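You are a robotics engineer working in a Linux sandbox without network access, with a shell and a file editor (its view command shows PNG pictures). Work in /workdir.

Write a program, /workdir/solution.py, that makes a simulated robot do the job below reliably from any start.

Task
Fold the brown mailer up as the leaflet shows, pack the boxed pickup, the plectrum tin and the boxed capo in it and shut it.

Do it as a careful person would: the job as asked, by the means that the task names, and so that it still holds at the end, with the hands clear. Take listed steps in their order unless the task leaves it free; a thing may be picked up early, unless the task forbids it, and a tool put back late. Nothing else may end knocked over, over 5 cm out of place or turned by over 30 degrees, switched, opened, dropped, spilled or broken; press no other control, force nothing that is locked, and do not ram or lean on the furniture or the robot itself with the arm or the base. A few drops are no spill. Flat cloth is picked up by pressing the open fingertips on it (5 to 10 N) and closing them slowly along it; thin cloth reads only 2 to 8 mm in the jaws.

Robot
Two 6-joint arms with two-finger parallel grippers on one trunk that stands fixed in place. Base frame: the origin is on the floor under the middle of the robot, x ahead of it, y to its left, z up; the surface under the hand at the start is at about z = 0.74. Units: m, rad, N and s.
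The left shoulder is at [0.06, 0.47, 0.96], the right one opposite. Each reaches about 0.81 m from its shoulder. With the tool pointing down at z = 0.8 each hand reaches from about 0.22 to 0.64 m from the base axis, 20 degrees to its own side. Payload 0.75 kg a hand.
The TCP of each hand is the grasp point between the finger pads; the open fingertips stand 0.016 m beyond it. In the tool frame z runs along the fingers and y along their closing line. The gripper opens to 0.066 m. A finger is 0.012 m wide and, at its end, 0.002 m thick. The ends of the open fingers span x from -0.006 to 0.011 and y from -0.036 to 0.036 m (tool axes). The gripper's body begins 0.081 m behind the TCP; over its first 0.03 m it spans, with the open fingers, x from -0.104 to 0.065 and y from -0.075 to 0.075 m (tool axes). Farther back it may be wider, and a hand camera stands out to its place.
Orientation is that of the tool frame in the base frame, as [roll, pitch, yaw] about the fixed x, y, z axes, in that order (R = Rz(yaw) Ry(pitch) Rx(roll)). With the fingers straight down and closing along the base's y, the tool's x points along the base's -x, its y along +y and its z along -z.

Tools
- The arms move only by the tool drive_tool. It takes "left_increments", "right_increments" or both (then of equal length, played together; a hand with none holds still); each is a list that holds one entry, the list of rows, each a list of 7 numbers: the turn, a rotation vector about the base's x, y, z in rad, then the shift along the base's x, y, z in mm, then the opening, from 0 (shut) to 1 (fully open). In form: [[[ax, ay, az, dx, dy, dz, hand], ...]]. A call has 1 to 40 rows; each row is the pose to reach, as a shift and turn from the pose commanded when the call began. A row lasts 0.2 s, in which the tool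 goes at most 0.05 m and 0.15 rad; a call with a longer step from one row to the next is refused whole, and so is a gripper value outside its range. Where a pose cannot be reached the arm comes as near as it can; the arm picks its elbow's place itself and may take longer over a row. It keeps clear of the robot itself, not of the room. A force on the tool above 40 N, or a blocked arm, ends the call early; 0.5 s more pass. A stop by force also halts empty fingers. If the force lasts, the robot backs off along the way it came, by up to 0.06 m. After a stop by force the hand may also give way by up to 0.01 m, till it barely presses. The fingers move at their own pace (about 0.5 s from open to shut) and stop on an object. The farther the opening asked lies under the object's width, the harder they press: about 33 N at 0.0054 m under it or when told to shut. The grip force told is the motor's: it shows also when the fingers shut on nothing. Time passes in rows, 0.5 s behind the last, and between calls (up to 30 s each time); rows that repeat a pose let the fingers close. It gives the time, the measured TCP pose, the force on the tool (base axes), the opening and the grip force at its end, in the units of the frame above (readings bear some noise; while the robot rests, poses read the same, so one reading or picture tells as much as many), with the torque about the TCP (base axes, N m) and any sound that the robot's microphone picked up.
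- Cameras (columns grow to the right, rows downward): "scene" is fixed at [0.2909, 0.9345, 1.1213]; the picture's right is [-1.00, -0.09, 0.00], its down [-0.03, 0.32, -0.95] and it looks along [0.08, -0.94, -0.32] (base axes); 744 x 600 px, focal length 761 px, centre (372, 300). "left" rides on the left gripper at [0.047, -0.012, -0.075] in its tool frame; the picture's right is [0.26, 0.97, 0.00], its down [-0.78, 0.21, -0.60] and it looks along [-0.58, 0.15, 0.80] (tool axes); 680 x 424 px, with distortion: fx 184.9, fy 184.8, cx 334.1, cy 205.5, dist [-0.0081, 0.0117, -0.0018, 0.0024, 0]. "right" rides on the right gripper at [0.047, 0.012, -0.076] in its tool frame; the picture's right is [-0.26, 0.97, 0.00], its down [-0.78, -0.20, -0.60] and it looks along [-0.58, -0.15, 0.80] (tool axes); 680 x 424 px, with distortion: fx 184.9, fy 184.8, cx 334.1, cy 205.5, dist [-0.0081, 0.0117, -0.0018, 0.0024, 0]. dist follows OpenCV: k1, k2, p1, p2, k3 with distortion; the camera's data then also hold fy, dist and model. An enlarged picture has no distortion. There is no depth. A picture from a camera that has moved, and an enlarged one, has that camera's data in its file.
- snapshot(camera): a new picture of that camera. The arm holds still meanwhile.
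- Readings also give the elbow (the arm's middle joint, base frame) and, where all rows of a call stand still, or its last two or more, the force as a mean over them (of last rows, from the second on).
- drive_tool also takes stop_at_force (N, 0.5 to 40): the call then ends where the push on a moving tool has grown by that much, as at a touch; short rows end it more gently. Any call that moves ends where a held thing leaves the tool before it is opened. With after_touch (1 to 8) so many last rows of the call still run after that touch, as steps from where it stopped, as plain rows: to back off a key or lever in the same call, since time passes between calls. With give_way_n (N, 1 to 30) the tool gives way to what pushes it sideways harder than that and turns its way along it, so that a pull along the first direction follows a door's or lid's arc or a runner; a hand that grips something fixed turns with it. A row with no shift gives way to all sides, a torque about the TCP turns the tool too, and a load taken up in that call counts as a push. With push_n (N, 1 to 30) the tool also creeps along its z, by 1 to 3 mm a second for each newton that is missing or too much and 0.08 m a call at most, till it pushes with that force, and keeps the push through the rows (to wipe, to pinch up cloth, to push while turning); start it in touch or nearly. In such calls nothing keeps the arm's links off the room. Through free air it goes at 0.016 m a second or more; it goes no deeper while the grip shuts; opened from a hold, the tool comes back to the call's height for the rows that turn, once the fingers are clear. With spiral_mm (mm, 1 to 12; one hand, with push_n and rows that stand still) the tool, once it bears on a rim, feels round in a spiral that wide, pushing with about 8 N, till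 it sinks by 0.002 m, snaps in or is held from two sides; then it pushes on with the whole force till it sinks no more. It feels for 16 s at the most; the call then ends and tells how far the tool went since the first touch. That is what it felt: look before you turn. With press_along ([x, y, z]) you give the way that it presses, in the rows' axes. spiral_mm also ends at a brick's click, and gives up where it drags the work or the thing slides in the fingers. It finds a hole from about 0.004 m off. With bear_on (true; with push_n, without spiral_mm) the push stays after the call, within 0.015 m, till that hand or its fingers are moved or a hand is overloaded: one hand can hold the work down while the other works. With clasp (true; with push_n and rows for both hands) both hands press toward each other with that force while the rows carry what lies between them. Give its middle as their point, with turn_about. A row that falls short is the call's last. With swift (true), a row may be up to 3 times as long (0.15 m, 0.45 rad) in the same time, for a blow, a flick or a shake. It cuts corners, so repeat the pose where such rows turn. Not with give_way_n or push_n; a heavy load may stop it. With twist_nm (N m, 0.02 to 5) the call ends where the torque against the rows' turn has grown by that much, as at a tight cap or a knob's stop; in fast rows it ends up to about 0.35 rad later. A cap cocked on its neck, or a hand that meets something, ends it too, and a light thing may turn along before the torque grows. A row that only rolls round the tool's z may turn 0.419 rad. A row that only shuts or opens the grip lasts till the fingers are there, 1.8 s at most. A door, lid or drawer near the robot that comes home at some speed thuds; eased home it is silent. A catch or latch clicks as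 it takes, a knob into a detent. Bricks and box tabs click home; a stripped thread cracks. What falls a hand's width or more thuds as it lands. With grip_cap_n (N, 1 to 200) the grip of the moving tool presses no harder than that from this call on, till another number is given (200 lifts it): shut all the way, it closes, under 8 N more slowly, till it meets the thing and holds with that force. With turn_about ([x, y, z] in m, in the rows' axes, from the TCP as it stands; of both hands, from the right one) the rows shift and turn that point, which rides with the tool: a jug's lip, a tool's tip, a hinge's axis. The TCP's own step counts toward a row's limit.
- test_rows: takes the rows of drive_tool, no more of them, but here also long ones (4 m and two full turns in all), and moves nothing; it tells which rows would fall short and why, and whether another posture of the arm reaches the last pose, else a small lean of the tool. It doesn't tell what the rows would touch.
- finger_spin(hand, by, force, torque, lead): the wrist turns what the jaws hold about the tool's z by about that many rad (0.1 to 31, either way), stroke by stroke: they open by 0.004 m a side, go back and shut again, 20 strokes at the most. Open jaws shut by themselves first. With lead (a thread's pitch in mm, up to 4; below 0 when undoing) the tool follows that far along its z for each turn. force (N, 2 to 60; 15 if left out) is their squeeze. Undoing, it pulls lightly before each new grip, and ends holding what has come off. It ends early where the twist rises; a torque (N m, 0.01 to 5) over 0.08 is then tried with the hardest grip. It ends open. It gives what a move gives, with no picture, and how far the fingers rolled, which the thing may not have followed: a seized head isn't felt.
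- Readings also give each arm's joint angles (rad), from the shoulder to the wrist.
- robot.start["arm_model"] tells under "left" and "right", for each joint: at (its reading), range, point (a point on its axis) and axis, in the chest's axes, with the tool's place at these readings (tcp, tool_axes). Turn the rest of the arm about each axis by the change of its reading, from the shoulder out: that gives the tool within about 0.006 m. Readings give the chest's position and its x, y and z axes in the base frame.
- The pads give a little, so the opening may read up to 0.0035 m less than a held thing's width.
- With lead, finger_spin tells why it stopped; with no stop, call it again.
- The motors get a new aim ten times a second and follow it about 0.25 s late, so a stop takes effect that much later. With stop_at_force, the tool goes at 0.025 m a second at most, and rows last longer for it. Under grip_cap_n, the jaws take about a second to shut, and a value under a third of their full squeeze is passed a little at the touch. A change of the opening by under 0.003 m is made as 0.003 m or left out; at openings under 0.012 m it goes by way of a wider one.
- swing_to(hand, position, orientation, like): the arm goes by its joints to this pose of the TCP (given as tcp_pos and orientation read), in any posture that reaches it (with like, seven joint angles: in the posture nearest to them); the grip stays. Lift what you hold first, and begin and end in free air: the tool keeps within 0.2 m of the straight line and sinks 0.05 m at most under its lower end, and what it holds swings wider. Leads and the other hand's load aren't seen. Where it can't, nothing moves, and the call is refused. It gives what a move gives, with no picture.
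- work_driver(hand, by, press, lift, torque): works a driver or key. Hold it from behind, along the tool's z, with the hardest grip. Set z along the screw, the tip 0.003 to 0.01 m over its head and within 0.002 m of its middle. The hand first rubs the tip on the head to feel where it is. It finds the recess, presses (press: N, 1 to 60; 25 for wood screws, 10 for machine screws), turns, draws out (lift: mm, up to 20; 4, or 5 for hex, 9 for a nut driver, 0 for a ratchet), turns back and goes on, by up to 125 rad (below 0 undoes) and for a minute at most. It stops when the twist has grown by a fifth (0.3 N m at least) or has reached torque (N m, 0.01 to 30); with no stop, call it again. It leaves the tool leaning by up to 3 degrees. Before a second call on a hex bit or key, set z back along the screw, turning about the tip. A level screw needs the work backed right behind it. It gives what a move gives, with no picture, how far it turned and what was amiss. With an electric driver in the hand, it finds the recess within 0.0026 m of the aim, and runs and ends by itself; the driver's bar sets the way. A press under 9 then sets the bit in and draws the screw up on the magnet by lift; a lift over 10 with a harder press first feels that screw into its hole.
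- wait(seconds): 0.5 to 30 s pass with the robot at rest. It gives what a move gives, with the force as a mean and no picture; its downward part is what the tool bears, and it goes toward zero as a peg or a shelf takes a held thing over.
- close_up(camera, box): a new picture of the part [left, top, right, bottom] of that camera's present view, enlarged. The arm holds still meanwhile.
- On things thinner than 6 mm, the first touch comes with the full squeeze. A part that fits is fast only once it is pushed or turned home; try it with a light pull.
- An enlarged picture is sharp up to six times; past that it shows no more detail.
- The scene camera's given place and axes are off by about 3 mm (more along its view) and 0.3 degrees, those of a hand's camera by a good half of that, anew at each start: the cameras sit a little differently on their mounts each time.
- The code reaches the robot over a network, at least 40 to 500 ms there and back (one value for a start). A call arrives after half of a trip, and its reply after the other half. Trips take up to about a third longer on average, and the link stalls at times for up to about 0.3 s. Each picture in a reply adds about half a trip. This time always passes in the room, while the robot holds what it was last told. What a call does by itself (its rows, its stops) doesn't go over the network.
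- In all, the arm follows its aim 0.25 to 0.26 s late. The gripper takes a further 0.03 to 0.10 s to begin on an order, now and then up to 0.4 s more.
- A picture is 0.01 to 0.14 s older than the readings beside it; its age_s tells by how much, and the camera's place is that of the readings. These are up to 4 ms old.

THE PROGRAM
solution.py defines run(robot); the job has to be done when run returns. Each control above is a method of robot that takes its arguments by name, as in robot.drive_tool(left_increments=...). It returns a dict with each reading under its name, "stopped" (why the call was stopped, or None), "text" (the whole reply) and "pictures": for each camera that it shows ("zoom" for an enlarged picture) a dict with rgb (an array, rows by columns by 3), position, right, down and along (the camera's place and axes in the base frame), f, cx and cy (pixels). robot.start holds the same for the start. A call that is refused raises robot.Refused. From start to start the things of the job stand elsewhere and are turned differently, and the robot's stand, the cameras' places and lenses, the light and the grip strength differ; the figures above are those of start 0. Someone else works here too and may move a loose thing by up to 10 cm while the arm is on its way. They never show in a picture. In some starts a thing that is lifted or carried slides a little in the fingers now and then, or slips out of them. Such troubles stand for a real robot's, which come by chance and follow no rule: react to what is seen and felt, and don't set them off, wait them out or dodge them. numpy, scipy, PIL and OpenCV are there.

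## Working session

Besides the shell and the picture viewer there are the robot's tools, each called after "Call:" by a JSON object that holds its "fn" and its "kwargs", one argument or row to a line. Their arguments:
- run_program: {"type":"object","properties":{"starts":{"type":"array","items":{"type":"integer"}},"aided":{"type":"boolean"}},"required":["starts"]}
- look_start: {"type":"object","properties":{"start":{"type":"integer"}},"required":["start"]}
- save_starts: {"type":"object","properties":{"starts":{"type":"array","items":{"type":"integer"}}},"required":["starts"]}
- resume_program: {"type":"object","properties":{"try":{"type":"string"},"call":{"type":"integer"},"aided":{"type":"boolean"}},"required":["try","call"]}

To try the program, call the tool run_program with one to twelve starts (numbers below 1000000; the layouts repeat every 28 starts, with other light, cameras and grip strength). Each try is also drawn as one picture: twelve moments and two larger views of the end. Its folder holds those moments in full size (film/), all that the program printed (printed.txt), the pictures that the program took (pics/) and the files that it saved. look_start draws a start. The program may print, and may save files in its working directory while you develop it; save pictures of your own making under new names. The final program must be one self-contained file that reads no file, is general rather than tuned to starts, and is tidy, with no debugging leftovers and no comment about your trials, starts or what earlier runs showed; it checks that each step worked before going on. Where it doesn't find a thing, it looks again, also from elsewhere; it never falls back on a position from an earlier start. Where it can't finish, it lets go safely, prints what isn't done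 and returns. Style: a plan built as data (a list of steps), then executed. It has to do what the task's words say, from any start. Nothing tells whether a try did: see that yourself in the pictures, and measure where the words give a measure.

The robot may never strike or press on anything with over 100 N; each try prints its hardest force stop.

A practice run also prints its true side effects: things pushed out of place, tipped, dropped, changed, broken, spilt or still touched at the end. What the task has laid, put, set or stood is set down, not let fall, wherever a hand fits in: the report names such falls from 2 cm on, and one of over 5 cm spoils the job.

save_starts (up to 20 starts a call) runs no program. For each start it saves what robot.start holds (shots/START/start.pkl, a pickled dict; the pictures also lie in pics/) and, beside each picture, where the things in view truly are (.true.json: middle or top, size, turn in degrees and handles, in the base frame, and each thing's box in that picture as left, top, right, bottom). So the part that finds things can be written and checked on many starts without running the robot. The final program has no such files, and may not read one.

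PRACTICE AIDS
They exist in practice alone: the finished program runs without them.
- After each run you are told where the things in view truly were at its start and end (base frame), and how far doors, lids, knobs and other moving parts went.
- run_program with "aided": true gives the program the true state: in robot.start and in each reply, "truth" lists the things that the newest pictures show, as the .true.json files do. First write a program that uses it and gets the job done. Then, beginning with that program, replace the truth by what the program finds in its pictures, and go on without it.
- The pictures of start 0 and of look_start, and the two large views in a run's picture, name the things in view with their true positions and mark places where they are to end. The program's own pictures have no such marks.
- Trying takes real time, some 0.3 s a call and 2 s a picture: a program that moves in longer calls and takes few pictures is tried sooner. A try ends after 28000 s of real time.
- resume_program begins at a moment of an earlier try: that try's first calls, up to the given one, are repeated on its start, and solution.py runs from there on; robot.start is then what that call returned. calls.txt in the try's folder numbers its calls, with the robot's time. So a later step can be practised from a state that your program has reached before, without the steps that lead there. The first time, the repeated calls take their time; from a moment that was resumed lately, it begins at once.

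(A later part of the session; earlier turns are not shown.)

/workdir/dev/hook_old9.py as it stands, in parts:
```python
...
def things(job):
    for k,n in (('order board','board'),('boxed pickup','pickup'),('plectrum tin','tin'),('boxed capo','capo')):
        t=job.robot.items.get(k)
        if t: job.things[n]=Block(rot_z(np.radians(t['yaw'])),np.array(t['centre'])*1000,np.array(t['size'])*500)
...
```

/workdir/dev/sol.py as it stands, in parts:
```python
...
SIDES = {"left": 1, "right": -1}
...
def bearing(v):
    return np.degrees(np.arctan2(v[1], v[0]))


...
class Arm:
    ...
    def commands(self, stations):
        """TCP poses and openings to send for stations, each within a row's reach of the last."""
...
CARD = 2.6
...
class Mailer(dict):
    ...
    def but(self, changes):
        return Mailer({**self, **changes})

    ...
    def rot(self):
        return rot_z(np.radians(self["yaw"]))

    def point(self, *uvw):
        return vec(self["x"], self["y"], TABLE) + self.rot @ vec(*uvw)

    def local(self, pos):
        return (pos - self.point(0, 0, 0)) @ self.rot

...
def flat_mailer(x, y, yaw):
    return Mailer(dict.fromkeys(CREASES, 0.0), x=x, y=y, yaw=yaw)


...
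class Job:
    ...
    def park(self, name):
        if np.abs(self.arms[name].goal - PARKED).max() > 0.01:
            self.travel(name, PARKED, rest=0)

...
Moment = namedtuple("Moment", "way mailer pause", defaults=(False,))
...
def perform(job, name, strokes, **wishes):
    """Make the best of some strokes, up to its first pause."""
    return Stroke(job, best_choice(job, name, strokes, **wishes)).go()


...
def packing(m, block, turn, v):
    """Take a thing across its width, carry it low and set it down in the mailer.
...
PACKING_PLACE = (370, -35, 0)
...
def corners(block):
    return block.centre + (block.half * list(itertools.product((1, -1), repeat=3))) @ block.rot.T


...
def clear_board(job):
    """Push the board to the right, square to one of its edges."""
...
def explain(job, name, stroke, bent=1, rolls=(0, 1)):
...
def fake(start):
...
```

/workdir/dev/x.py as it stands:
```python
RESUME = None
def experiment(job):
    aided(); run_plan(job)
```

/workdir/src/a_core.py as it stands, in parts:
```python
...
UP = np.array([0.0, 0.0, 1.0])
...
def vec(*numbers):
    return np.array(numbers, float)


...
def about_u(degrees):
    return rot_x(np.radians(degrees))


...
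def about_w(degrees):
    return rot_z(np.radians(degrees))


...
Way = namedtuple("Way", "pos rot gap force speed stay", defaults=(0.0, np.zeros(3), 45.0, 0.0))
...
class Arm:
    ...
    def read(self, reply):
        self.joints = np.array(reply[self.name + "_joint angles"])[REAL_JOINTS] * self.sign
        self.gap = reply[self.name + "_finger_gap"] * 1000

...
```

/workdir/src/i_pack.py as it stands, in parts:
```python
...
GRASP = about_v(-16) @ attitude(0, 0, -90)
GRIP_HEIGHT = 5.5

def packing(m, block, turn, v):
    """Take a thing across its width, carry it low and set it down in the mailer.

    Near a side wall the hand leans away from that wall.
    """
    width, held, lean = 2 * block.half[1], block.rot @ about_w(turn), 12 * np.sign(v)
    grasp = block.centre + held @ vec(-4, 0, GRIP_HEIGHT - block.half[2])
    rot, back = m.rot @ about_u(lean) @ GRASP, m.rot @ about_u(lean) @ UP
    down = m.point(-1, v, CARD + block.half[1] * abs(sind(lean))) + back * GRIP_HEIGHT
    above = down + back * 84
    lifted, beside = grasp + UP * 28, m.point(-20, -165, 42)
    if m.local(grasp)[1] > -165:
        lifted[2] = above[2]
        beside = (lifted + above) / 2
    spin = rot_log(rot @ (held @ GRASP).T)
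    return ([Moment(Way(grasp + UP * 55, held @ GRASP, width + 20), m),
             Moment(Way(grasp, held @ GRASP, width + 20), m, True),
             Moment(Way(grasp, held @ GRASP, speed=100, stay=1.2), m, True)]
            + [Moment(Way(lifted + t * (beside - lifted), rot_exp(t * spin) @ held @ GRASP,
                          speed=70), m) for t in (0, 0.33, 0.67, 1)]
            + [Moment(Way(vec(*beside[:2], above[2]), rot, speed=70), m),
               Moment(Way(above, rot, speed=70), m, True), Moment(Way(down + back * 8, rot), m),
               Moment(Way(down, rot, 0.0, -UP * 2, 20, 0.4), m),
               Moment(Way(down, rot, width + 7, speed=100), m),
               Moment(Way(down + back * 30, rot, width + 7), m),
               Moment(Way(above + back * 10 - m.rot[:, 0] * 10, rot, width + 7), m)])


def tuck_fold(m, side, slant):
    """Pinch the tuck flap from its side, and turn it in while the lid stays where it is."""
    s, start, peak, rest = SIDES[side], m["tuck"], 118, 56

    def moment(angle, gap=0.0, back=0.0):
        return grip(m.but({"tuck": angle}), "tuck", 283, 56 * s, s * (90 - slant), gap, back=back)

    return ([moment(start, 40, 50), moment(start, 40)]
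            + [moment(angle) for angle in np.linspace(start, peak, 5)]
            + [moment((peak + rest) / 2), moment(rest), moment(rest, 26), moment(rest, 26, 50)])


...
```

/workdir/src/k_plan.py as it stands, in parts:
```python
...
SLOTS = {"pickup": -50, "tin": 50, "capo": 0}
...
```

```bash
cd /workdir; cat src/k_plan.py dev/hook.py dev/dry.sh dev/p.sh dev/build.sh
```

```text
# ------------------------------------------------------------------ the steps of the job

# Places (x, y, yaw) for the mailer at which both arms have room for a stage of the work.
CREASING_PLACE = (315, 100, 0)
FOLDING_PLACE = (400, 100, 0)
PACKING_PLACE = (370, -35, 0)
SHUTTING_PLACE = (370, 100, 0)
BOARD_LINE = -150  # the work needs the table to the left of this y
SLOTS = {"pickup": -50, "tin": 50, "capo": 0}


def within(job, limits):
    return all(low <= job.mailer[name] <= high for name, (low, high) in limits.items())


def corners(block):
    return block.centre + (block.half * list(itertools.product((1, -1), repeat=3))) @ block.rot.T


def push_board(job, onward, distance):
    board = job.things["board"]
    perform(job, "right", [board_push(job.mailer, board, onward, distance, lean)
                           for lean in (0, 8, -8, -20, -35)], handled=job.things)
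    job.things = {name: block._replace(centre=block.centre + onward * distance)
                  for name, block in job.things.items()}
    job.find_goods()


def board_is_clear(job):
    return corners(job.things["board"])[:, 1].max() < BOARD_LINE


def clear_board(job):
    """Push the board to the right, square to one of its edges."""
    board, options = job.things["board"], []
    for onward in np.concatenate([board.rot.T[:2], -board.rot.T[:2]]):
        if onward[1] < -0.3:
            distance = (BOARD_LINE - 12 - corners(board)[:, 1].max()) / onward[1]
            x = corners(board)[:, 0] + onward[0] * distance
            options.append((distance + 3 * max(185 - x.min(), x.max() - 660, 0), distance, onward))
    _, distance, onward = min(options, key=lambda option: option[0])
    push_board(job, onward, distance)


def board_is_home(job):
    return np.linalg.norm(job.things["board"].centre - job.board_home) < 25


def return_board(job):
    board = job.things["board"]
    way = (job.board_home - board.centre) @ board.rot
    axis = np.abs(way[:2]).argmax()
    push_board(job, board.rot[:, axis] * np.sign(way[axis]), abs(way[axis]))


def blank_is_square(job):
    return np.all(np.abs(np.subtract(job.mailer.place, CREASING_PLACE)) < (12, 12, 6))


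def square_blank(job):
    """Press on the blank with both hands and slide it to where it is creased."""
    shapes = [job.mailer.moved(CREASING_PLACE, share) for share in np.linspace(0, 1, 5)]
    in_step(job, *best_pair(job, {name: [
        blank_drag(name, shapes, v, lean) for v in places for lean in (20, 8, 32, 45)
        if min(job.arms[name].radius(shape.point(0, v, 0)) for shape in shapes) > STIFF]
        for name, places in (("right", (-135, -205, -60)), ("left", (135, 60, 205, 0)))}))
    job.inspect()


def anchor(job, name, places, *tasks):
    """Press the mailer on the table while the other hand works on it."""
    shapes = [moment.mailer for strokes in tasks for moment in strokes[0][::-3]]
    perform_hold(job, name, "table", anchors(job.mailer, name, places, 15, shapes), tasks)
    job.arms[name].sliding *= 0.3


def perform_hold(job, name, what, options, tasks):
    stroke = Stroke(job, best_hold(job, name, options, *tasks)).go()
    job.holding[name] = what
    return stroke


def raise_wall(job, wall):
    """Lift a wall by its left ear, and keep it up."""
    ear, (peak, slants, bends, places) = f"left {wall} ear", {
        "back": (80, (25, 32, 18), (20, 30), [(40, 0), (40, -30), (25, -30)]),
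        "front": (65, (20, 30, 10), (35, 25), [(-45, 0), (-45, -30), (-45, 20)])}[wall]

    def lifts(push):
        return [ear_lift(job.mailer, wall, "left", lean, push) for lean in (0, 10, -10)]

    def raises(m):
        return [ear_raise(m, wall, "left", slant, peak, bend) for slant in slants for bend in bends]

    def ear_is_up():
        return job.mailer.on(ear, *PANELS[ear].outline.mean(axis=0))[2] > TABLE + 7

    anchor(job, "right", places, lifts(8), raises(job.mailer.but({ear: 22})))
    for push in (8, 10, 6.5):
        if not ear_is_up():
            perform(job, "left", lifts(push))
            job.inspect(ear)
    if not ear_is_up():
        raise Failed(f"the {ear} stayed on the table")
    perform(job, "left", raises(job.mailer))
    job.holding["left"] = "ear"
    let_go(job, "right")
    job.inspect(wall, ear)
    if job.mailer[wall] < peak - 25:
        raise Failed(f"the {wall} wall did not come up")


def fold_back_wall(job):
    """Fold the back wall so far over that it springs back to upright."""
    if job.mailer["back"] < 35:
        raise_wall(job, "back")
    over = perform(job, "right", [wing_over(job.mailer, "right", slant, (*FOLDING_PLACE[:2], yaw))
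                                  for yaw in (0, 6) for slant in (20, 30, 10)])
    job.holding["right"] = "wing"
    let_go(job, "left")
    over.go()
    press = perform(job, "left", [wall_press(job.mailer, lean, azimuth, closing) for lean in (15, 30)
                                  for azimuth in (90, 135) for closing in (0, 90)])
    for stroke in (over, press, over, press):
        stroke.go()
    job.park("left")
    over.go()
    job.holding["right"] = None
    job.mailer = job.mailer.but({"left back ear": -25, "right back ear": -25})
    job.inspect("back", "left back ear", "right back ear")


def fold_back_ear(job, side):
    strokes = [ear_in(job.mailer, "back", side, azimuths, lean, height, 6)
               for lean, height in ((50, 12), (56, 18))
               for azimuths in ((100, 120), (85, 120), (115, 125), (115, 135), (100, 135))]
    anchor(job, OTHER[side], [(-25, -20 * SIDES[side]), (-25, -50 * SIDES[side])], strokes)
    perform(job, side, strokes)
    let_go(job, OTHER[side])
    job.inspect("left back ear", "right back ear")


def front_ears(m, side):
    return [ear_in(m.but({"front": 90}), "front", side, (azimuth, azimuth), lean, 40, 10)
            for lean in (12, 25) for azimuth in (90, 135, 180, 45)]


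def flaps(m, side):
    return [flap_roll(m.but({"front": 90}), side, u, tilt, spin)
            for u, tilt in ((-5, 5), (-10, 10)) for spin in (0, 180, -180)]


def hold_front(job, name, *tasks):
    """Have a hand hold the front wall upright; tasks make the strokes that the other is to do."""
    if job.holding[name] == "front wall":
        return
    if job.mailer["front"] < 42:
        raise_wall(job, "front")
        hold_front(job, "right", front_ears)
        return hold_front(job, name, *tasks)
    stroke = perform_hold(job, name, "front wall",
                          [wall_top(job.mailer, name, v, slant)
                           for v in (30, 50, 65) for slant in (25, 35, 45, 15)],
                          [task(job.mailer, OTHER[name]) for task in tasks])
    let_go(job, OTHER[name])
    stroke.go()
    job.inspect("front", "left front ear", "right front ear")


def fold_front_ear(job, side):
    hold_front(job, OTHER[side], front_ears, *([flaps] if side == "right" else []))
    perform(job, side, front_ears(job.mailer, side))
    job.inspect(f"{side} front ear")


def hold_side(job, name, place, task):
    """Have a hand draw the mailer to a place by its side wall, and hold it there."""
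    if job.holding[name] != "side wall":
        let_go(job, OTHER[name])
        stroke = perform_hold(job, name, "side wall",
                              [wall_side(job.mailer, name, u, tilt, place)
                               for u, tilt in ((-10, 25), (-20, 15), (0, 35), (-25, 25))],
                              [task(job.mailer.moved(place), OTHER[name])])
        job.rig.trim(name)
        stroke.go()
        job.inspect()


def heave(job, name, rise):
    """The hand that holds the mailer lifts it, or sets it down again."""
    way = job.arms[name].way._replace(force=np.zeros(3))
    moved = way._replace(pos=way.pos + UP * rise, stay=0.6)
    job.rig.follow(name, way._replace(stay=0.6), moved, moved._replace(force=UP * 8 * min(np.sign(rise), 0)))


def seat_tabs(job, name, clicks):
    """Slide lightly shut jaws down a rolled wall, then press on its top till its tabs click."""
    arm, rig = job.arms[name], job.rig
    way = Way(arm.tip()[0], arm.way.rot)
    rig.cap = 8
    rig.follow(name, way._replace(stay=1.0),
               *(Way(way.pos - UP * depth, way.rot, 0.0, -UP * push, 12)
                 for depth, push in ((2, 12), (6, 19), (12, 22))), rest=3)
    way = Way(arm.tip()[0], way.rot, speed=25)
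    rig.cap = FULL_GRIP
    rig.follow(name, way, way._replace(gap=18.0))
    top = Way(vec(*arm.tip()[0][:2], TABLE + 74), way.rot, speed=25)
    above = Way(top.pos + UP * 14, way.rot)
    rig.follow(name, above._replace(gap=18.0), above)
    rig.trim(name)
    for push in (17, 25):
        if rig.clicks < clicks + 2:
            rig.follow(name, top, top._replace(force=-UP * push), rest=3)
    top = top._replace(pos=top.pos - job.mailer.rot[:, 1] * SIDES[name])
    rig.follow(name, top, top._replace(force=-UP * 18, stay=0.8), top, above)


def roll_flap(job, side):
    """Roll a side flap over the ears; the other hand lifts the mailer to let a finger under it."""
    holder, clicks = OTHER[side], job.rig.clicks
    if side == "right":
        hold_front(job, holder, flaps)
    else:
        hold_side(job, holder, PACKING_PLACE, flaps)
    stroke = perform(job, side, flaps(job.mailer, side))
    heave(job, holder, 51)
    stroke.go()
    heave(job, holder, -51)
    stroke.go()
    seat_tabs(job, side, clicks)
    if job.rig.clicks >= clicks + 2:
        job.locked.add(side)
        let_go(job, holder)
    job.inspect(*(f"{side} {name}" for name in ("outer", "top", "inner")))


def flap_is_locked(job, side):
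    return side in job.locked and within(job, {f"{side} outer": (80, 100)})


def pack(job, name):
    job.find_goods()
    block, arm = job.things[name], job.arms["right"]
    stroke = perform(job, "right", [packing(job.mailer, block, turn, SLOTS[name])
                                    for turn in (0, 180)], handled=[name])
    job.rig.cap = 12
    stroke.go()
    if abs(arm.gap - 2 * block.half[1]) > 5:
        raise Failed(f"the {name} is not in the jaws")
    del job.things[name]
    stroke.go()
    job.rig.trim("right")
    stroke.go()
    job.rig.cap = FULL_GRIP
    job.packed.add(name)
    job.inspect()


def tucks(m, side):
    return [tuck_fold(m, side, slant) for slant in (25, 35, 15)]


def fold_tuck(job):
    hold_side(job, "left", SHUTTING_PLACE, tucks)
    perform(job, "right", tucks(job.mailer, "right"))
    let_go(job, "left")
    job.inspect("tuck", "lid")


def fold_wings(job):
    in_step(job, *best_pair(job, {side: [wings_fold(job.mailer, side, slant)
                                         for slant in (45, 55, 35)] for side in SIDES}))
    job.inspect("left wing", "right wing", "lid")


def squeeze_wings(job):
    in_step(job, *best_pair(job, {side: [wings_squeeze(job.mailer, side, slant)
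                                         for slant in (30, 20, 40, 10)] for side in SIDES}))
    job.inspect("left wing", "right wing", "lid", "tuck")


def shut_lid(job):
    strokes = [lid_shut(job.mailer, v, lean) for v in (-55, -45) for lean in (0, -15, 15, -30)]
    perform_hold(job, "right", "table", [back_stop(job.mailer, "right", lean, azimuth)
                                         for lean in (42, 35) for azimuth in (72, 80)], [strokes])
    perform(job, "left", strokes)
    let_go(job, "right")
    job.inspect("lid", "tuck")


Step = namedtuple("Step", "title action check")


def make_plan():
    def step(title, action, check, *arguments):
        return Step(title, lambda job: action(job, *arguments), lambda job: check(job, *arguments))

    def fold(title, action, limits, *arguments):
        return Step(title, lambda job: action(job, *arguments), lambda job: within(job, limits))

    def wings(low, high):
        return {f"{side} wing": (low, high) for side in SIDES}

    return [
        step("find the mailer", survey, lambda job: job.mailer is not None),
        step("find the goods", find_goods, lambda job: job.board_home is not None),
        step("push the board aside", clear_board, board_is_clear),
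        step("lay the blank square", square_blank, blank_is_square),
        fold("fold the back wall up", fold_back_wall, {"back": (75, 100)}),
        *(fold(f"turn the {side} back ear in", fold_back_ear, {f"{side} back ear": (66, 120)}, side)
          for side in SIDES),
        *(fold(f"fold the front wall up and its {side} ear in", fold_front_ear,
               {f"{side} front ear": (66, 120)}, side) for side in SIDES),
        *(step(f"roll the {side} side wall over", roll_flap, flap_is_locked, side)
          for side in ("right", "left")),
        *(step(f"pack the {name}", pack, lambda job, name: name in job.packed, name)
          for name in SLOTS),
        fold("bend the tuck flap", fold_tuck, {"tuck": (42, 100)}),
        fold("bend the wings", fold_wings, wings(40, 120)),
        fold("turn the wings in", squeeze_wings, {**wings(80, 120), "lid": (20, 100)}),
        fold("shut the lid", shut_lid, {"lid": (85, 100), "tuck": (80, 110)}),
        step("put the board back", return_board, board_is_home),
    ]


def find_goods(job):
    job.find_goods()
    job.board_home = job.things["board"].centre


def recover(job):
    """Let go of everything, get both hands clear, and look at the mailer afresh."""
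    job.rig.cap = FULL_GRIP
    for name in sorted(SIDES, key=lambda name: bool(job.holding[name])):
        if np.abs(job.arms[name].goal - PARKED).max() > 0.01:
            job.holding[name] = job.holding[name] or "something"
        let_go(job, name)
        job.rig.swing(name, PARKED)
    if job.mailer:
        job.inspect(*CREASES)


def execute(job, plan):
    """Carry out the steps in turn; returns those that are not done."""
    for index, step in enumerate(plan):
        for _ in range(4):
            if step.check(job):
                break
            try:
                step.action(job)
            except Failed as trouble:
                print(f"{step.title}: {trouble}")
                recover(job)
        if not step.check(job):
            return plan[index:]
    return []
import pickle, os, time, traceback
np.set_printoptions(precision=1, suppress=True, linewidth=200)
SHORT = {"front wall": "front", "back wall": "back", "lid": "lid", "tuck flap": "tuck"}
for _s in SIDES:
    SHORT.update({_s + " inner wall": _s + " inner", _s + " wall top": _s + " top", _s + " outer wall": _s + " outer",
                  _s + " front ear": _s + " front ear", _s + " back ear": _s + " back ear", _s + " lid wing": _s + " wing"})
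GOODS_T = {'order board': 'board', 'boxed pickup': 'pickup', 'plectrum tin': 'tin', 'boxed capo': 'capo'}
def abbr(k): return ''.join(w[0] for w in k.split()).upper() if ' ' in k else k
def mstr(m, keys=None): return ' '.join('%s=%.0f' % (abbr(k), v) for k, v in m.items() if (k in keys if keys else abs(v) >= 1.5))
LOGF = None
def log(*a):
    global LOGF
    if DRY: return print(*a)
    LOGF = LOGF or open('log.txt', 'w'); print(*a, file=LOGF, flush=True)
class Proxy:
    def __init__(s, robot, n=0):
        s.r = robot; s.n = n; s.start = robot.start; s.Refused = robot.Refused; s.true = {}; s.items = {}; s.fresh = set(); s.t = 0; s.last = None; s.note(robot.start)
    def note(s, r):
        s.t = r.get('time_s', s.t)
        for t in r.get('truth') or []:
            n = t['name']
            if n == 'brown mailer':
                s.true.update(x=t['centre'][0] * 1000, y=t['centre'][1] * 1000, yaw=(t['yaw'] + 270) % 360 - 180, z=t['centre'][2] * 1000 - 741, tilt=t['tilt']); s.fresh |= {'x', 'y', 'yaw', 'z', 'tilt'}
            elif 'now' in t:
                k = SHORT.get(n[13:], n); s.true[k] = t['now']; s.fresh.add(k)
            elif n in GOODS_T: s.items[GOODS_T[n]] = t; s.fresh.add(GOODS_T[n])
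    def __getattr__(s, k):
        f = getattr(s.r, k)
        def g(**kw):
            s.n += 1; r = f(**kw)
            if r.get('pictures'): s.note(r); s.last = r['pictures']
            s.t = r.get('time_s', s.t)
            if r.get('stopped'): log('  STOP', s.n, r['stopped'])
            if r.get('heard'): log('  HEARD', s.n, r['heard'])
            return r
        return g
def arms_state(job): return {n: {k: (tuple(v) if k == 'way' else v) for k, v in a.__dict__.items()} for n, a in job.arms.items()}
def cp(job, label):
    if DRY: return print('== %s t=%.0f' % (label, job.robot.t))
    d = dict(arms=arms_state(job), mailer=job.mailer and dict(job.mailer), things={k: tuple(v) for k, v in job.things.items()}, true=job.robot.true, items=job.robot.items, pics=job.pics0,
             rig={k: getattr(job.rig, k) for k in ('clicks', 'cap', 'caps')}, label=label,
             extra={k: v for k, v in job.__dict__.items() if k not in ('robot', 'rig', 'arms', 'cameras', 'mailer', 'things', 'pics0')})
    pickle.dump(d, open('cp_%d.pkl' % job.robot.n, 'wb')); log('== CP', job.robot.n, label, 't=%.0f' % job.robot.t)
def begin(robot):
    if not RESUME:
        job = Job(Proxy(robot)); job.label = None; job.pics0 = {k: v for k, v in robot.start.items() if k != 'truth'}
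        for p in job.pics0['pictures'].values(): p.pop('truth', None)
        return job
    d = pickle.load(open('/workdir/runs/%s/cp_%d.pkl' % RESUME, 'rb'))
    p = Proxy(robot, RESUME[1]); p.start = d['pics']; p.true = d['true']; p.items = d['items']; job = Job(p); job.pics0 = d['pics']
    for n, a in job.arms.items(): a.__dict__.update({k: v for k, v in d['arms'][n].items() if k != 'limits'}); a.way = Way(*a.way)
    job.mailer = d['mailer'] and Mailer(d['mailer']); job.things = {k: Block(*v) for k, v in d['things'].items()}; job.__dict__.update(d['extra']); job.rig.__dict__.update(d.get('rig', {})); job.label = d.get('label')
    return job
def zoom(job, tag='', uvw=(0, 0, 60), size=460):
    if DRY: return
    p = job.pics0['pictures']['scene']; d = job.mailer.point(*uvw) / 1000 - p['position']; z = d @ p['along']
    x = p['f'] * (d @ p['right']) / z + p['cx']; y = p['f'] * (d @ p['down']) / z + p['cy']; h = min(size / 2000 * p['f'] / z, 299)
    x = np.clip(x, h * 1.24, 744 - h * 1.24); y = np.clip(y, h, 600 - h); job.robot.fresh = set()
    job.robot.close_up(camera='scene', box=[int(x - h * 1.24), int(y - h), int(x + h * 1.24), int(y + h)])
    log(' ', job.robot.n, tag, 'T:', mstr({k: v for k, v in job.robot.true.items() if k in job.robot.fresh}))
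def explain(job, name, stroke, bent=1, rolls=(0, 1)):
    arm = job.arms[name]
    for roll in [(np.eye(3), HALF_ROLL)[i] for i in rolls]:
        print(' roll')
        for way, mailer, _ in stroke:
            q = arm.solve(way._replace(rot=way.rot @ roll), bent)
            if q is None: print('   unreach', mailer.local(way.pos)); continue
            sp = balls(arm, q, way.gap); a = from_blocks(sp, stack(FURNITURE[1:] + list(job.things.values()))); b = from_blocks(sp, stack(FURNITURE[:1] + panel_blocks(mailer)))
            print('  ', mailer.local(way.pos).round(), np.round(q, 2).tolist(), 'around %.0f #%d card %.0f #%d' % (a.min(), a.argmin(), b[18:].min(), b[18:].argmin() + 18), 'other %.0f' % from_balls(sp, job.standing(OTHER[name])).min())
def offline(run, call):
    global RESUME
    RESUME = (run, call)
    class R: start = {}; Refused = Exception
    return begin(R)
def desc(c):
    w, m, _ = c.stroke[min(2, len(c.stroke) - 1)]; z = -w.rot[:, 2] @ m.rot; y = w.rot[:, 1] @ m.rot
    return '%s %.0f at %s lean %.0f az %.0f close %.0f q345 %s' % (c.name, c.score, m.local(w.pos).round(), np.degrees(np.arccos(np.clip(z[2], -1, 1))), bearing(z), bearing(y), c.start[3:].round(1))
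def sc(job, name, st, others=None): return ' '.join('%.0f%s' % (x.score, '+-'[int(x.start[4] < 0)]) for x in choices(job, name, [st], others, enough=99)) or '.'
_si = Stroke.__init__
def _sinit(self, job, c): log('   ', job.robot.n, desc(c)); _si(self, job, c)
Stroke.__init__ = _sinit
_snap = Job.snap
def _s(self, name):
    v = _snap(self, name); o = self.arms[OTHER[name]]; p = self.robot.last[name]
    v.raw = dict(name=name, joints=v.joints, hidden=balls(o, o.joints, o.gap), gap=self.arms[name].gap, n=self.robot.n,
                 picture={k: (cv2.imencode('.png', x)[1] if k == 'rgb' else x) for k, x in p.items() if k != 'truth'})
    return v
Job.snap = _s
def record(job, kind, views, focus, **more):
    d = dict(kind=kind, views=[v.raw for v in views], focus=focus, prior=dict(job.mailer), true=dict(job.robot.true), fresh=set(job.robot.fresh), items=dict(job.robot.items),
             things={k: tuple(v) for k, v in job.things.items()}, holding=dict(job.holding), calib={n: (a.offset, a.camera_shift) for n, a in job.arms.items()}, gauge=getattr(job, 'gauge', None), **more)
    pickle.dump(d, open('obs_%04d.pkl' % job.robot.n, 'wb'))
_round = Job.look_round
def _lr(self, glances):
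    self.robot.fresh = set(); return _round(self, glances)
Job.look_round = _lr
def true_interpret(job, views, creases):
    t, fresh = job.robot.true, job.robot.fresh; record(job, 'inspect', views, creases)
    m = job.mailer.but({k: t[k] for k in CREASES if k in fresh}).but({k: t[k] + job.gauge[k] for k in PLACE})
    f = fit(views, m, {'x': 4., 'y': 4., 'yaw': 1.5}, (6, 4, 3, 3))
    log('  look', job.robot.n, mstr(m, list(creases) + list(PLACE)), 'unseen', [abbr(k) for k in creases if k not in fresh], 'moved', np.subtract(m.place, job.mailer.place), 'fit', np.subtract(f.place, m.place), 'z %.0f' % t['z'])
    return f
def true_goods(job):
    if not hasattr(job, 'gauge'): job.gauge = {k: job.mailer[k] - job.robot.true[k] for k in PLACE}
    b = job.things.get('board'); target = b.centre if b else vec(380, -220, TABLE); job.robot.fresh = set()
    qs = job.viewpoints('right', target, (260, 320), 10, 30); qs.sort(key=lambda q: job.arms['right'].tip(q)[1][2, 2])
    views = job.look_round([('right', q) for q in qs[:2]]); record(job, 'goods', views, ())
    g = vec(job.gauge['x'], job.gauge['y'], 0)
    job.things = {n: Block(rot_z(np.radians(t['yaw'])), np.array(t['centre']) * 1000 + g, np.array(t['size']) * 500) for n, t in job.robot.items.items() if n not in job.packed}
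    log('  goods', job.robot.n, {n: (b.centre[:2].round().tolist(), round(bearing(b.rot[:, 0]))) for n, b in job.things.items()})
def true_confirm(job, name):
    if CONFIRM: job.robot.fresh = set(); record(job, 'confirm', [job.snap(name)], ())
DRY = False; CONFIRM = False
def aided():
    Job.interpret = true_interpret; Job.find_goods = true_goods; Job.confirm = true_confirm
def run_plan(job, last=None, first=None):
    plan = make_plan(); titles = [s.title for s in plan]
    i = titles.index(first) if first else titles.index(job.label) + 1 if job.label in titles else 0
    for step in plan[i:titles.index(last) + 1 if last else None]:
        n = [0]
        def counted(job, a=step.action): n[0] += 1; a(job)
        left = execute(job, [step._replace(action=counted)]); cp(job, step.title if not left else 'FAILED ' + step.title)
        if n[0] > 1 or left: print('*', step.title, 'x%d' % n[0], 'FAILED' if left else '')
        if left: return
    print('DONE', mstr(job.robot.true))
def run(robot):
    job = begin(robot)
    try: experiment(job)
    except Exception: print(traceback.format_exc()[-700:])
def dry(job=None):
    "run the experiment without physics"
    global DRY, survey
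    DRY = True; job = job or offline(*RESUME)
    def play(stations, rest=1, **o):
        job.robot.t += .2 * (max(len(job.arms[n].commands(p)) for n, p in stations.items()) + rest) + .8
        for n in stations: job.arms[n].joints = job.arms[n].goal
        job.rig.clicks += 2
        if 'right' in stations: job.arms['right'].gap = GAPS.get(job.robot.t * 0, 0)
    def swing(n, q): a = job.arms[n]; a.joints = a.goal = q; a.way = Way(*a.tip(q), a.way.gap); a.sent = a.chain(q)[:2]
    job.rig.play = play; job.rig.swing = swing; job.snap = lambda name: None; job.confirm = lambda name: None
    job.interpret = lambda views, creases: job.mailer; job.find_goods = lambda: None
    class Any(float):
        def __sub__(s, o): return 0.
    GAPS = {0: Any()}
    c0 = time.time()
    try: experiment(job)
    except Exception: print(traceback.format_exc()[-700:])
    print('cpu %.0f s, robot %.0f s' % (time.time() - c0, job.robot.t)); return job
def fake(start):
    "a job for dry runs, from a saved start and its truth"
    global RESUME
    import json
    RESUME = None; st = pickle.load(open('/workdir/shots/%d/start.pkl' % start, 'rb'))
    st['truth'] = [t for c in ('scene', 'left', 'right') for t in json.load(open('/workdir/shots/%d/pics/000_%s.true.json' % (start, c)))['things']]
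    class R: Refused = Exception
    R.start = st; job = begin(R); t = job.robot.true; job.mailer = flat_mailer(t['x'], t['y'], t['yaw'])
    job.things = {n: Block(rot_z(np.radians(t['yaw'])), np.array(t['centre']) * 1000, np.array(t['size']) * 500) for n, t in job.robot.items.items()}
    if 'board' not in job.things:
        P = np.array([b.centre for b in job.things.values()]); d = np.linalg.svd(P - P.mean(0))[2][0]
        job.things['board'] = Block(about_w(bearing(d) + 90), vec(*P.mean(0)[:2], 744), vec(65, 120, 4))
    for a in job.arms.values(): a.joints = PARKED; a.halt()
    return job
#!/bin/sh
# dry.sh [start]
cd /workdir; sh dev/build.sh dev/hook.py dev/x.py && cd dev && if [ -n "$1" ]; then python3 -c "import sol; sol.dry(sol.fake($1))"; else python3 -c "import sol; sol.dry()"; fi
#!/bin/sh
# p.sh [run-prefix] [width]: the log of the last run(s)
cd /workdir/runs; for d in $(ls -d ${1:-$(ls | tail -1 | cut -c1-3)_}*); do echo "#### $d"; cat $d/log.txt $d/printed.txt | grep -v '^ *$' | cut -c1-${2:-170}; done
#!/bin/sh
# build.sh [experiment files...] : concatenate src + extras into solution.py
cd /workdir
python3 - "$@" <<'P'
import sys,glob
parts=[open(f).read().rstrip('\n') for f in sorted(glob.glob('src/*.py'))+sys.argv[1:]]
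s='\n\n\n'.join(p.lstrip('\n') for p in parts)+'\n'
open('solution.py','w').write(s); open('dev/sol.py','w').write(s)
compile(s,'solution.py','exec')
P
```

```bash
cd /workdir; cat dev/src_old9/i_pack.py | head -60; cat dev/lay.py; time sh dev/dry.sh 22 2>&1 | tail -70 | cut -c1-150
```

```text
# ------------------------------------------------------------------ packing

GRASP = about_v(-16) @ attitude(0, 0, -90)
GRIP_HEIGHT = 5.5


def pick_up(m, block, turn):
    """Take a thing across its width, the hand leaning towards one of its ends."""
    rot, width = block.rot @ about_w(turn), 2 * block.half[1]
    pos = block.centre + rot @ vec(-5, 0, GRIP_HEIGHT - block.half[2])
    return [Moment(Way(pos + UP * rise, rot @ GRASP, gap), m)
            for rise, gap in ((50, width + 20), (0, width + 20), (0, 0), (30, 0), (110, 0))]


def put_in(m, block, v):
    """Set a thing down in the mailer; near a side wall the hand leans away from that."""
    lean, width = 12 * np.sign(v), 2 * block.half[1]
    rot = about_u(lean) @ GRASP
    pos = vec(-1, v, CARD + block.half[1] * abs(sind(lean))) + about_u(lean) @ UP * GRIP_HEIGHT
    back = about_u(lean) @ UP
    return [at(m, pos + back * 110 + vec(-45, 0, 0), rot, width), at(m, pos + back * 85, rot, width),
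            at(m, pos + back * 8, rot, width), at(m, pos, rot, width, force=-UP * 2),
            at(m, pos, rot, width + 7), at(m, pos + back * 30, rot, width + 7),
            at(m, pos + back * 95 + vec(-10, 0, 0), rot, width + 7)]
import sys,pickle,json; sys.path.insert(0,'dev')
from sol import *
from rect import project
tiles=[];L={}
G=np.stack(np.meshgrid(np.arange(800,100,-4.),np.arange(700,-480,-4.),[740.],indexing='ij'),-1)[:,:,0]
px=lambda P:np.int32(np.c_[(700-P[:,1])/4,(800-P[:,0])/4])
for s in range(28):
    st=pickle.load(open(f'shots/{s}/start.pkl','rb'))
    T={t['name']:t for c in ('scene','left','right') for t in json.load(open(f'shots/{s}/pics/000_{c}.true.json'))['things']}
    ims=[]
    for c in('left','right','scene'):
        p={k:(np.array(v) if isinstance(v,(list,tuple)) else v) for k,v in st['pictures'][c].items()}
        uv=project(p,G/1000).astype(np.float32); ims.append(cv2.remap(p['rgb'],uv,None,1))
    im=ims[2].copy()
    for o in ims[1::-1]:
        m=o.astype(int).sum(2)>150; im[m]=o[m]
    m=T['brown mailer']; M=flat_mailer(m['centre'][0]*1000,m['centre'][1]*1000,m['yaw']+90); L[s]={'M':dict(M)}
    for n,P in PANELS.items(): cv2.polylines(im,[px(np.array([M.point(*a,0) for a in P.outline]))],True,(255,255,0))
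    for n in('order board','boxed pickup','plectrum tin','boxed capo'):
        if n in T:
            t=T[n]; c=np.array(t['centre'])*1000; h=np.array(t['size'])*500; R=rot_z(np.radians(t['yaw'])); L[s][n]=(R,c,h)
            cv2.polylines(im,[px(np.array([c+R@(h*[a,b,0]) for a,b in((1,1),(1,-1),(-1,-1),(-1,1))]))],True,(255,0,255))
    cv2.putText(im,str(s),(3,16),0,.6,(0,255,255),2); tiles.append(np.pad(im,((0,3),(0,3),(0,0))))
tiles+=[tiles[0]*0]*2
cv2.imwrite("dev/r.png",np.vstack([np.hstack(tiles[i:i+6]) for i in range(0,30,6)])[:,:,::-1]); pickle.dump(L,open('dev/layouts.pkl','wb'))
== find the mailer t=0
== find the goods t=0
    0 right 15 at [ -37. -269.    4.] lean 0 az 0 close -157 q345 [ 0.   1.2 -1.1]
== push the board aside t=17
    0 left 13 at [0. 0. 2.] lean 8 az 125 close 35 q345 [-0.   0.6  0.2]
    0 right 4 at [  -0. -205.    3.] lean 20 az -132 close 138 q345 [-0.   0.8  0. ]
== lay the blank square t=82
    0 right 15 at [40.  0.  5.] lean 30 az -142 close -52 q345 [-0.4  0.7 -2.4]
    0 left 14 at [ 82. 128.   4.] lean 12 az 31 close 90 q345 [-0.2  1.  -0.4]
    0 left 15 at [106. 109.  20.] lean 50 az 57 close 90 q345 [-0.8  1.3  0.4]
    0 right 15 at [  87. -118.  148.] lean 70 az -86 close 0 q345 [1.6 1.  1. ]
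    0 left 15 at [-3. 15. 27.] lean 15 az 90 close -0 q345 [-0.3  0.8  1. ]
== fold the back wall up t=342
    0 right 15 at [-25. -20.   5.] lean 30 az -120 close 150 q345 [-0.   0.5  0. ]
    0 left 10 at [ 95. 127.  16.] lean 56 az 85 close -5 q345 [-1.1  1.2  2.3]
== turn the left back ear in t=454
    0 left 10 at [-25.  20.   5.] lean 30 az 107 close 17 q345 [-0.9  0.3  1.4]
    0 right 4 at [  95. -127.   16.] lean 56 az -100 close 170 q345 [ 1.5  0.7 -2.1]
== turn the right back ear in t=558
    0 right 14 at [-45. -30.   5.] lean 30 az -69 close 21 q345 [0.6 0.9 1.8]
    0 left 15 at [-82. 128.   3.] lean 6 az 90 close 90 q345 [-0.1  0.6 -0.6]
    0 left 14 at [-106.  109.   19.] lean 48 az 117 close 90 q345 [-2.4  0.8  1.8]
    0 right 14 at [-78. -50.  36.] lean 35 az -132 close 180 q345 [-0.6  0.4  0. ]
    0 left 14 at [-53. 141.  41.] lean 12 az 135 close 45 q345 [-0.1  0.5  0.3]
== fold the front wall up and its left ear in t=818
    0 left 15 at [-62.  30.  40.] lean 35 az 90 close 180 q345 [-1.   0.6 -1.3]
    0 right 15 at [ -81. -137.   41.] lean 12 az -135 close 135 q345 [-0.1  0.7  0.3]
== fold the front wall up and its right ear in t=951
    0 right 14 at [  -5. -226.   18.] lean 44 az -95 close 95 q345 [ 1.4  0.7 -0.9]
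== roll the right side wall over t=1077
    0 right 13 at [-10. -95.  42.] lean 25 az 180 close -90 q345 [-0.5  1.  -1.8]
    0 left 12 at [ -5. 226.  18.] lean 44 az 95 close 85 q345 [-1.4  0.7  1. ]
== roll the left side wall over t=1265
pack the pickup: no room for the right hand
pack the pickup: no room for the right hand
pack the pickup: no room for the right hand
pack the pickup: no room for the right hand
== FAILED pack the pickup t=1401
* pack the pickup x4 FAILED
cpu 15 s, robot 1401 s
real	0m15.566s
user	0m14.697s
sys	0m0.203s
```

```bash
cd /workdir/dev; cat > t8.py <<'E'
import sol
from sol import *
job=fake(22)
job.mailer=flat_mailer(*PACKING_PLACE).but({'front':90,'back':88,**{f'{s} {k}':90 for s in SIDES for k in('front ear','back ear','outer','top','inner')}})
print({k:(b.centre.round(),round(bearing(b.rot[:,0])),b.half) for k,b in job.things.items()})
b=job.things['board']; print(corners(b)[:,1].max())
import io,contextlib
sol.DRY=True
def play(stations, rest=1, **o):
    for n,p in stations.items(): job.arms[n].commands(p); job.arms[n].joints = job.arms[n].goal
job.rig.play=play; job.find_goods=lambda:None; job.confirm=lambda n:None
m=job.mailer; job.mailer=flat_mailer(300,200,0); clear_board(job); job.park('right'); job.mailer=m
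print({k:(b.centre.round(),round(bearing(b.rot[:,0]))) for k,b in job.things.items()})
bl=job.things.pop('pickup')
for turn in (0,180):
    explain(job,'right',packing(job.mailer,bl,turn,-50))
E
python3 t8.py | cut -c1-150
```

```text
{'pickup': (array([ 474., -202.,  758.]), -146, array([47.5, 21. , 10.5])), 'tin': (array([ 432., -131.,  756.]), -155, array([29., 21.,  8.])), 'capo
1.3375509534070034
    0 right 15 at [  69. -227.    4.] lean 0 az 0 close -149 q345 [ 0.   1.2 -1.1]
{'pickup': (array([ 572., -365.,  758.]), -146), 'tin': (array([ 530., -294.,  756.]), -155), 'capo': (array([ 490., -227.,  756.]), -144), 'board': (
 roll
   [ 205. -328.   68.] [0.25, 1.04, 0.69, -0.09, 1.68, -0.35] around -4 #24 card 134 #24 other 765
   [ 205. -328.   13.] [0.25, 1.12, 0.72, -0.09, 1.57, -0.34] around -23 #24 card 79 #24 other 776
   [ 205. -328.   13.] [0.25, 1.12, 0.72, -0.09, 1.57, -0.34] around -23 #24 card 79 #24 other 776
   [ 205. -328.   41.] [0.25, 1.07, 0.71, -0.09, 1.62, -0.34] around -13 #24 card 107 #24 other 771
   [ 131. -274.   41.] [0.47, 0.8, 1.27, -0.26, 1.33, -0.88] around 17 #9 card 52 #24 other 679
   [  54. -219.   42.] [0.72, 0.6, 1.68, -0.4, 1.05, -1.37] around 30 #9 card -8 #18 other 597
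   [ -20. -165.   42.] [0.94, 0.45, 1.95, -0.49, 0.81, -1.87] around 30 #24 card 30 #18 other 573
   [ -20. -165.   95.] [0.94, 0.33, 1.92, -0.44, 0.94, -1.96] around 75 #24 card 49 #22 other 557
   [ -1. -31.  95.] [1.07, 0.68, 1.3, -0.37, 1.23, -1.97] around 84 #24 card 29 #22 other 437
   [ -1. -47.  20.] [1.05, 0.77, 1.42, -0.4, 1.03, -1.9] around 33 #24 card 19 #18 other 472
   [ -1. -49.  12.] [1.05, 0.78, 1.43, -0.41, 1.01, -1.89] around 30 #24 card 13 #18 other 473
   [ -1. -49.  12.] [1.05, 0.78, 1.43, -0.41, 1.01, -1.89] around 30 #24 card 13 #18 other 473
   [ -1. -43.  42.] [1.06, 0.74, 1.39, -0.39, 1.09, -1.92] around 44 #24 card 27 #22 other 468
   [-11. -29. 104.] [1.09, 0.66, 1.31, -0.36, 1.25, -1.96] around 85 #38 card 39 #22 other 432
 roll
   [ 205. -328.   68.] [0.24, 1.0, 0.77, -0.1, 1.64, 2.8] around 49 #22 card 128 #22 other 764
   [ 205. -328.   13.] [0.24, 1.07, 0.8, -0.1, 1.53, 2.81] around 5 #0 card 73 #22 other 775
   [ 205. -328.   13.] [0.24, 1.07, 0.8, -0.1, 1.53, 2.81] around 5 #0 card 73 #22 other 775
   [ 205. -328.   41.] [0.24, 1.03, 0.79, -0.1, 1.58, 2.8] around 33 #0 card 101 #22 other 770
   [ 131. -274.   41.] [0.46, 0.78, 1.3, -0.26, 1.32, 2.26] around 17 #0 card 63 #18 other 683
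   [  54. -219.   42.] [0.7, 0.59, 1.67, -0.41, 1.06, 1.76] around 30 #0 card -4 #21 other 606
   [ -20. -165.   42.] [0.93, 0.45, 1.93, -0.49, 0.81, 1.25] around 77 #9 card -1 #24 other 575
   [ -20. -165.   95.] [0.93, 0.34, 1.9, -0.43, 0.95, 1.16] around 85 #38 card 27 #24 other 556
   [ -1. -31.  95.] [1.06, 0.69, 1.28, -0.37, 1.24, 1.16] around 85 #38 card -19 #24 other 436
   [ -1. -47.  20.] [1.04, 0.77, 1.4, -0.4, 1.04, 1.23] around 85 #38 card -21 #24 other 474
   [ -1. -49.  12.] [1.04, 0.78, 1.41, -0.41, 1.02, 1.24] around 85 #38 card -21 #24 other 476
   [ -1. -49.  12.] [1.04, 0.78, 1.41, -0.41, 1.02, 1.24] around 85 #38 card -21 #24 other 476
   [ -1. -43.  42.] [1.04, 0.74, 1.37, -0.39, 1.1, 1.21] around 85 #38 card -20 #24 other 468
   [-11. -29. 104.] [1.07, 0.66, 1.29, -0.36, 1.26, 1.17] around 85 #38 card -8 #24 other 430
 roll
   [ 199. -333.   68.] [0.15, 0.57, 1.59, 0.18, 0.74, 2.58] around 52 #9 card 134 #24 other 782
   [ 199. -333.   13.] [0.15, 0.68, 1.6, 0.21, 0.61, 2.54] around 5 #0 card 79 #24 other 785
   [ 199. -333.   13.] [0.15, 0.68, 1.6, 0.21, 0.61, 2.54] around 5 #0 card 79 #24 other 785
   [ 199. -333.   41.] [0.15, 0.62, 1.6, 0.19, 0.68, 2.56] around 33 #0 card 107 #24 other 784
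   unreach [ 126.6 -277.3   41.3]
   [  52. -220.   42.] [0.66, 0.42, 1.99, -0.44, 0.6, -2.35] around 34 #9 card 30 #22 other 654
   [ -20. -165.   42.] [0.94, 0.45, 1.95, -0.49, 0.81, -1.87] around 30 #24 card 30 #18 other 573
   [ -20. -165.   95.] [0.94, 0.33, 1.92, -0.44, 0.94, -1.96] around 75 #24 card 49 #22 other 557
   [ -1. -31.  95.] [1.07, 0.68, 1.3, -0.37, 1.23, -1.97] around 84 #24 card 29 #22 other 437
   [ -1. -47.  20.] [1.05, 0.77, 1.42, -0.4, 1.03, -1.9] around 33 #24 card 19 #18 other 472
   [ -1. -49.  12.] [1.05, 0.78, 1.43, -0.41, 1.01, -1.89] around 30 #24 card 13 #18 other 473
   [ -1. -49.  12.] [1.05, 0.78, 1.43, -0.41, 1.01, -1.89] around 30 #24 card 13 #18 other 473
   [ -1. -43.  42.] [1.06, 0.74, 1.39, -0.39, 1.09, -1.92] around 44 #24 card 27 #22 other 468
   [-11. -29. 104.] [1.09, 0.66, 1.31, -0.36, 1.25, -1.96] around 85 #38 card 39 #22 other 432
 roll
   [ 199. -333.   68.] [0.15, 0.58, 1.56, 0.17, 0.76, -0.55] around 53 #0 card 128 #22 other 781
   [ 199. -333.   13.] [0.15, 0.69, 1.57, 0.2, 0.63, -0.59] around 5 #0 card 73 #22 other 783
   [ 199. -333.   13.] [0.15, 0.69, 1.57, 0.2, 0.63, -0.59] around 5 #0 card 73 #22 other 783
   [ 199. -333.   41.] [0.15, 0.63, 1.57, 0.18, 0.69, -0.57] around 33 #0 card 101 #22 other 783
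   [ 127. -277.   41.] [0.37, 0.49, 1.84, -0.12, 0.54, 0.06] around 19 #0 card 53 #21 other 725
   [  52. -220.   42.] [0.65, 0.43, 1.96, -0.43, 0.61, 0.77] around 34 #0 card 17 #24 other 652
   [ -20. -165.   42.] [0.93, 0.45, 1.93, -0.49, 0.81, 1.25] around 77 #9 card -1 #24 other 575
   [ -20. -165.   95.] [0.93, 0.34, 1.9, -0.43, 0.95, 1.16] around 85 #38 card 27 #24 other 556
   [ -1. -31.  95.] [1.06, 0.69, 1.28, -0.37, 1.24, 1.16] around 85 #38 card -19 #24 other 436
   [ -1. -47.  20.] [1.04, 0.77, 1.4, -0.4, 1.04, 1.23] around 85 #38 card -21 #24 other 474
   [ -1. -49.  12.] [1.04, 0.78, 1.41, -0.41, 1.02, 1.24] around 85 #38 card -21 #24 other 476
   [ -1. -49.  12.] [1.04, 0.78, 1.41, -0.41, 1.02, 1.24] around 85 #38 card -21 #24 other 476
   [ -1. -43.  42.] [1.04, 0.74, 1.37, -0.39, 1.1, 1.21] around 85 #38 card -20 #24 other 468
   [-11. -29. 104.] [1.07, 0.66, 1.29, -0.36, 1.26, 1.17] around 85 #38 card -8 #24 other 430
```

```bash
cd /workdir; python3 - <<'E'
import re
s=open('src/i_pack.py').read()
a=s.index('def packing'); b=s.index('def tuck_fold')
s=s[:a]+'''def packing(m, block, turn, v, u):
    """Take a thing across its width, carry it low and set it down in the mailer.

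    The hand turns by an angle on the way, and near a side wall it leans away from that wall.
    """
    def held(share):
        return m.rot @ about_w((share - 1) * turn) @ about_u(share * 12 * np.sign(v))

    width, rot, back = 2 * block.half[1], held(1) @ GRASP, held(1) @ UP
    grasp = block.centre + held(0) @ vec(-4, 0, GRIP_HEIGHT - block.half[2])
    down = m.point(-1, v, CARD + block.half[1] * abs(held(1)[2, 1])) + back * GRIP_HEIGHT
    above = down + back * 84
    lifted, beside = grasp + UP * 28, m.point(u, -165, 42)
    if m.local(grasp)[1] > -165:
        lifted[2] = above[2]
        beside = (lifted + above) / 2
    return ([Moment(Way(grasp + UP * 55, held(0) @ GRASP, width + 20), m),
             Moment(Way(grasp, held(0) @ GRASP, width + 20), m, True),
             Moment(Way(grasp, held(0) @ GRASP, speed=100, stay=1.2), m, True)]
            + [Moment(Way(lifted + t * (beside - lifted), held(t) @ GRASP, speed=70), m)
               for t in np.linspace(0, 1, 7)]
            + [Moment(Way(vec(*beside[:2], above[2]), rot, speed=70), m),
               Moment(Way(above, rot, speed=70), m, True), Moment(Way(down + back * 8, rot), m),
               Moment(Way(down, rot, 0.0, -UP * 2, 20, 0.4), m),
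               Moment(Way(down, rot, width + 7, speed=100), m),
               Moment(Way(down + back * 30, rot, width + 7), m),
               Moment(Way(above + back * 10 - m.rot[:, 0] * 10, rot, width + 7), m)])


'''+s[b:]
open('src/i_pack.py','w').write(s)
s=open('src/k_plan.py').read()
s=s.replace('''    stroke = perform(job, "right", [packing(job.mailer, block, turn, SLOTS[name])
                                    for turn in (0, 180)], handled=[name])
''','''    turns = (job.mailer["yaw"] - bearing(block.rot[:, 0])) % 180 + vec(0, -180, 180, -360)
    stroke = perform(job, "right", [packing(job.mailer, block, turn, SLOTS[name], u)
                                    for turn in sorted(turns, key=abs) for u in (-20, -70)],
                     handled=[name])
''')
open('src/k_plan.py','w').write(s)
E
sh dev/dry.sh 22 2>&1 | tail -32 | cut -c1-150
```

```text
    0 left 14 at [ 82. 128.   4.] lean 12 az 31 close 90 q345 [-0.2  1.  -0.4]
    0 left 15 at [106. 109.  20.] lean 50 az 57 close 90 q345 [-0.8  1.3  0.4]
    0 right 15 at [  87. -118.  148.] lean 70 az -86 close 0 q345 [1.6 1.  1. ]
    0 left 15 at [-3. 15. 27.] lean 15 az 90 close -0 q345 [-0.3  0.8  1. ]
== fold the back wall up t=342
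    0 right 15 at [-25. -20.   5.] lean 30 az -120 close 150 q345 [-0.   0.5  0. ]
    0 left 10 at [ 95. 127.  16.] lean 56 az 85 close -5 q345 [-1.1  1.2  2.3]
== turn the left back ear in t=454
    0 left 10 at [-25.  20.   5.] lean 30 az 107 close 17 q345 [-0.9  0.3  1.4]
    0 right 4 at [  95. -127.   16.] lean 56 az -100 close 170 q345 [ 1.5  0.7 -2.1]
== turn the right back ear in t=558
    0 right 14 at [-45. -30.   5.] lean 30 az -69 close 21 q345 [0.6 0.9 1.8]
    0 left 15 at [-82. 128.   3.] lean 6 az 90 close 90 q345 [-0.1  0.6 -0.6]
    0 left 14 at [-106.  109.   19.] lean 48 az 117 close 90 q345 [-2.4  0.8  1.8]
    0 right 14 at [-78. -50.  36.] lean 35 az -132 close 180 q345 [-0.6  0.4  0. ]
    0 left 14 at [-53. 141.  41.] lean 12 az 135 close 45 q345 [-0.1  0.5  0.3]
== fold the front wall up and its left ear in t=818
    0 left 15 at [-62.  30.  40.] lean 35 az 90 close 180 q345 [-1.   0.6 -1.3]
    0 right 15 at [ -81. -137.   41.] lean 12 az -135 close 135 q345 [-0.1  0.7  0.3]
== fold the front wall up and its right ear in t=951
    0 right 14 at [  -5. -226.   18.] lean 44 az -95 close 95 q345 [ 1.4  0.7 -0.9]
== roll the right side wall over t=1077
    0 right 13 at [-10. -95.  42.] lean 25 az 180 close -90 q345 [-0.5  1.  -1.8]
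    0 left 12 at [ -5. 226.  18.] lean 44 az 95 close 85 q345 [-1.4  0.7  1. ]
== roll the left side wall over t=1265
pack the pickup: no room for the right hand
pack the pickup: no room for the right hand
pack the pickup: no room for the right hand
pack the pickup: no room for the right hand
== FAILED pack the pickup t=1401
* pack the pickup x4 FAILED
cpu 14 s, robot 1401 s
```

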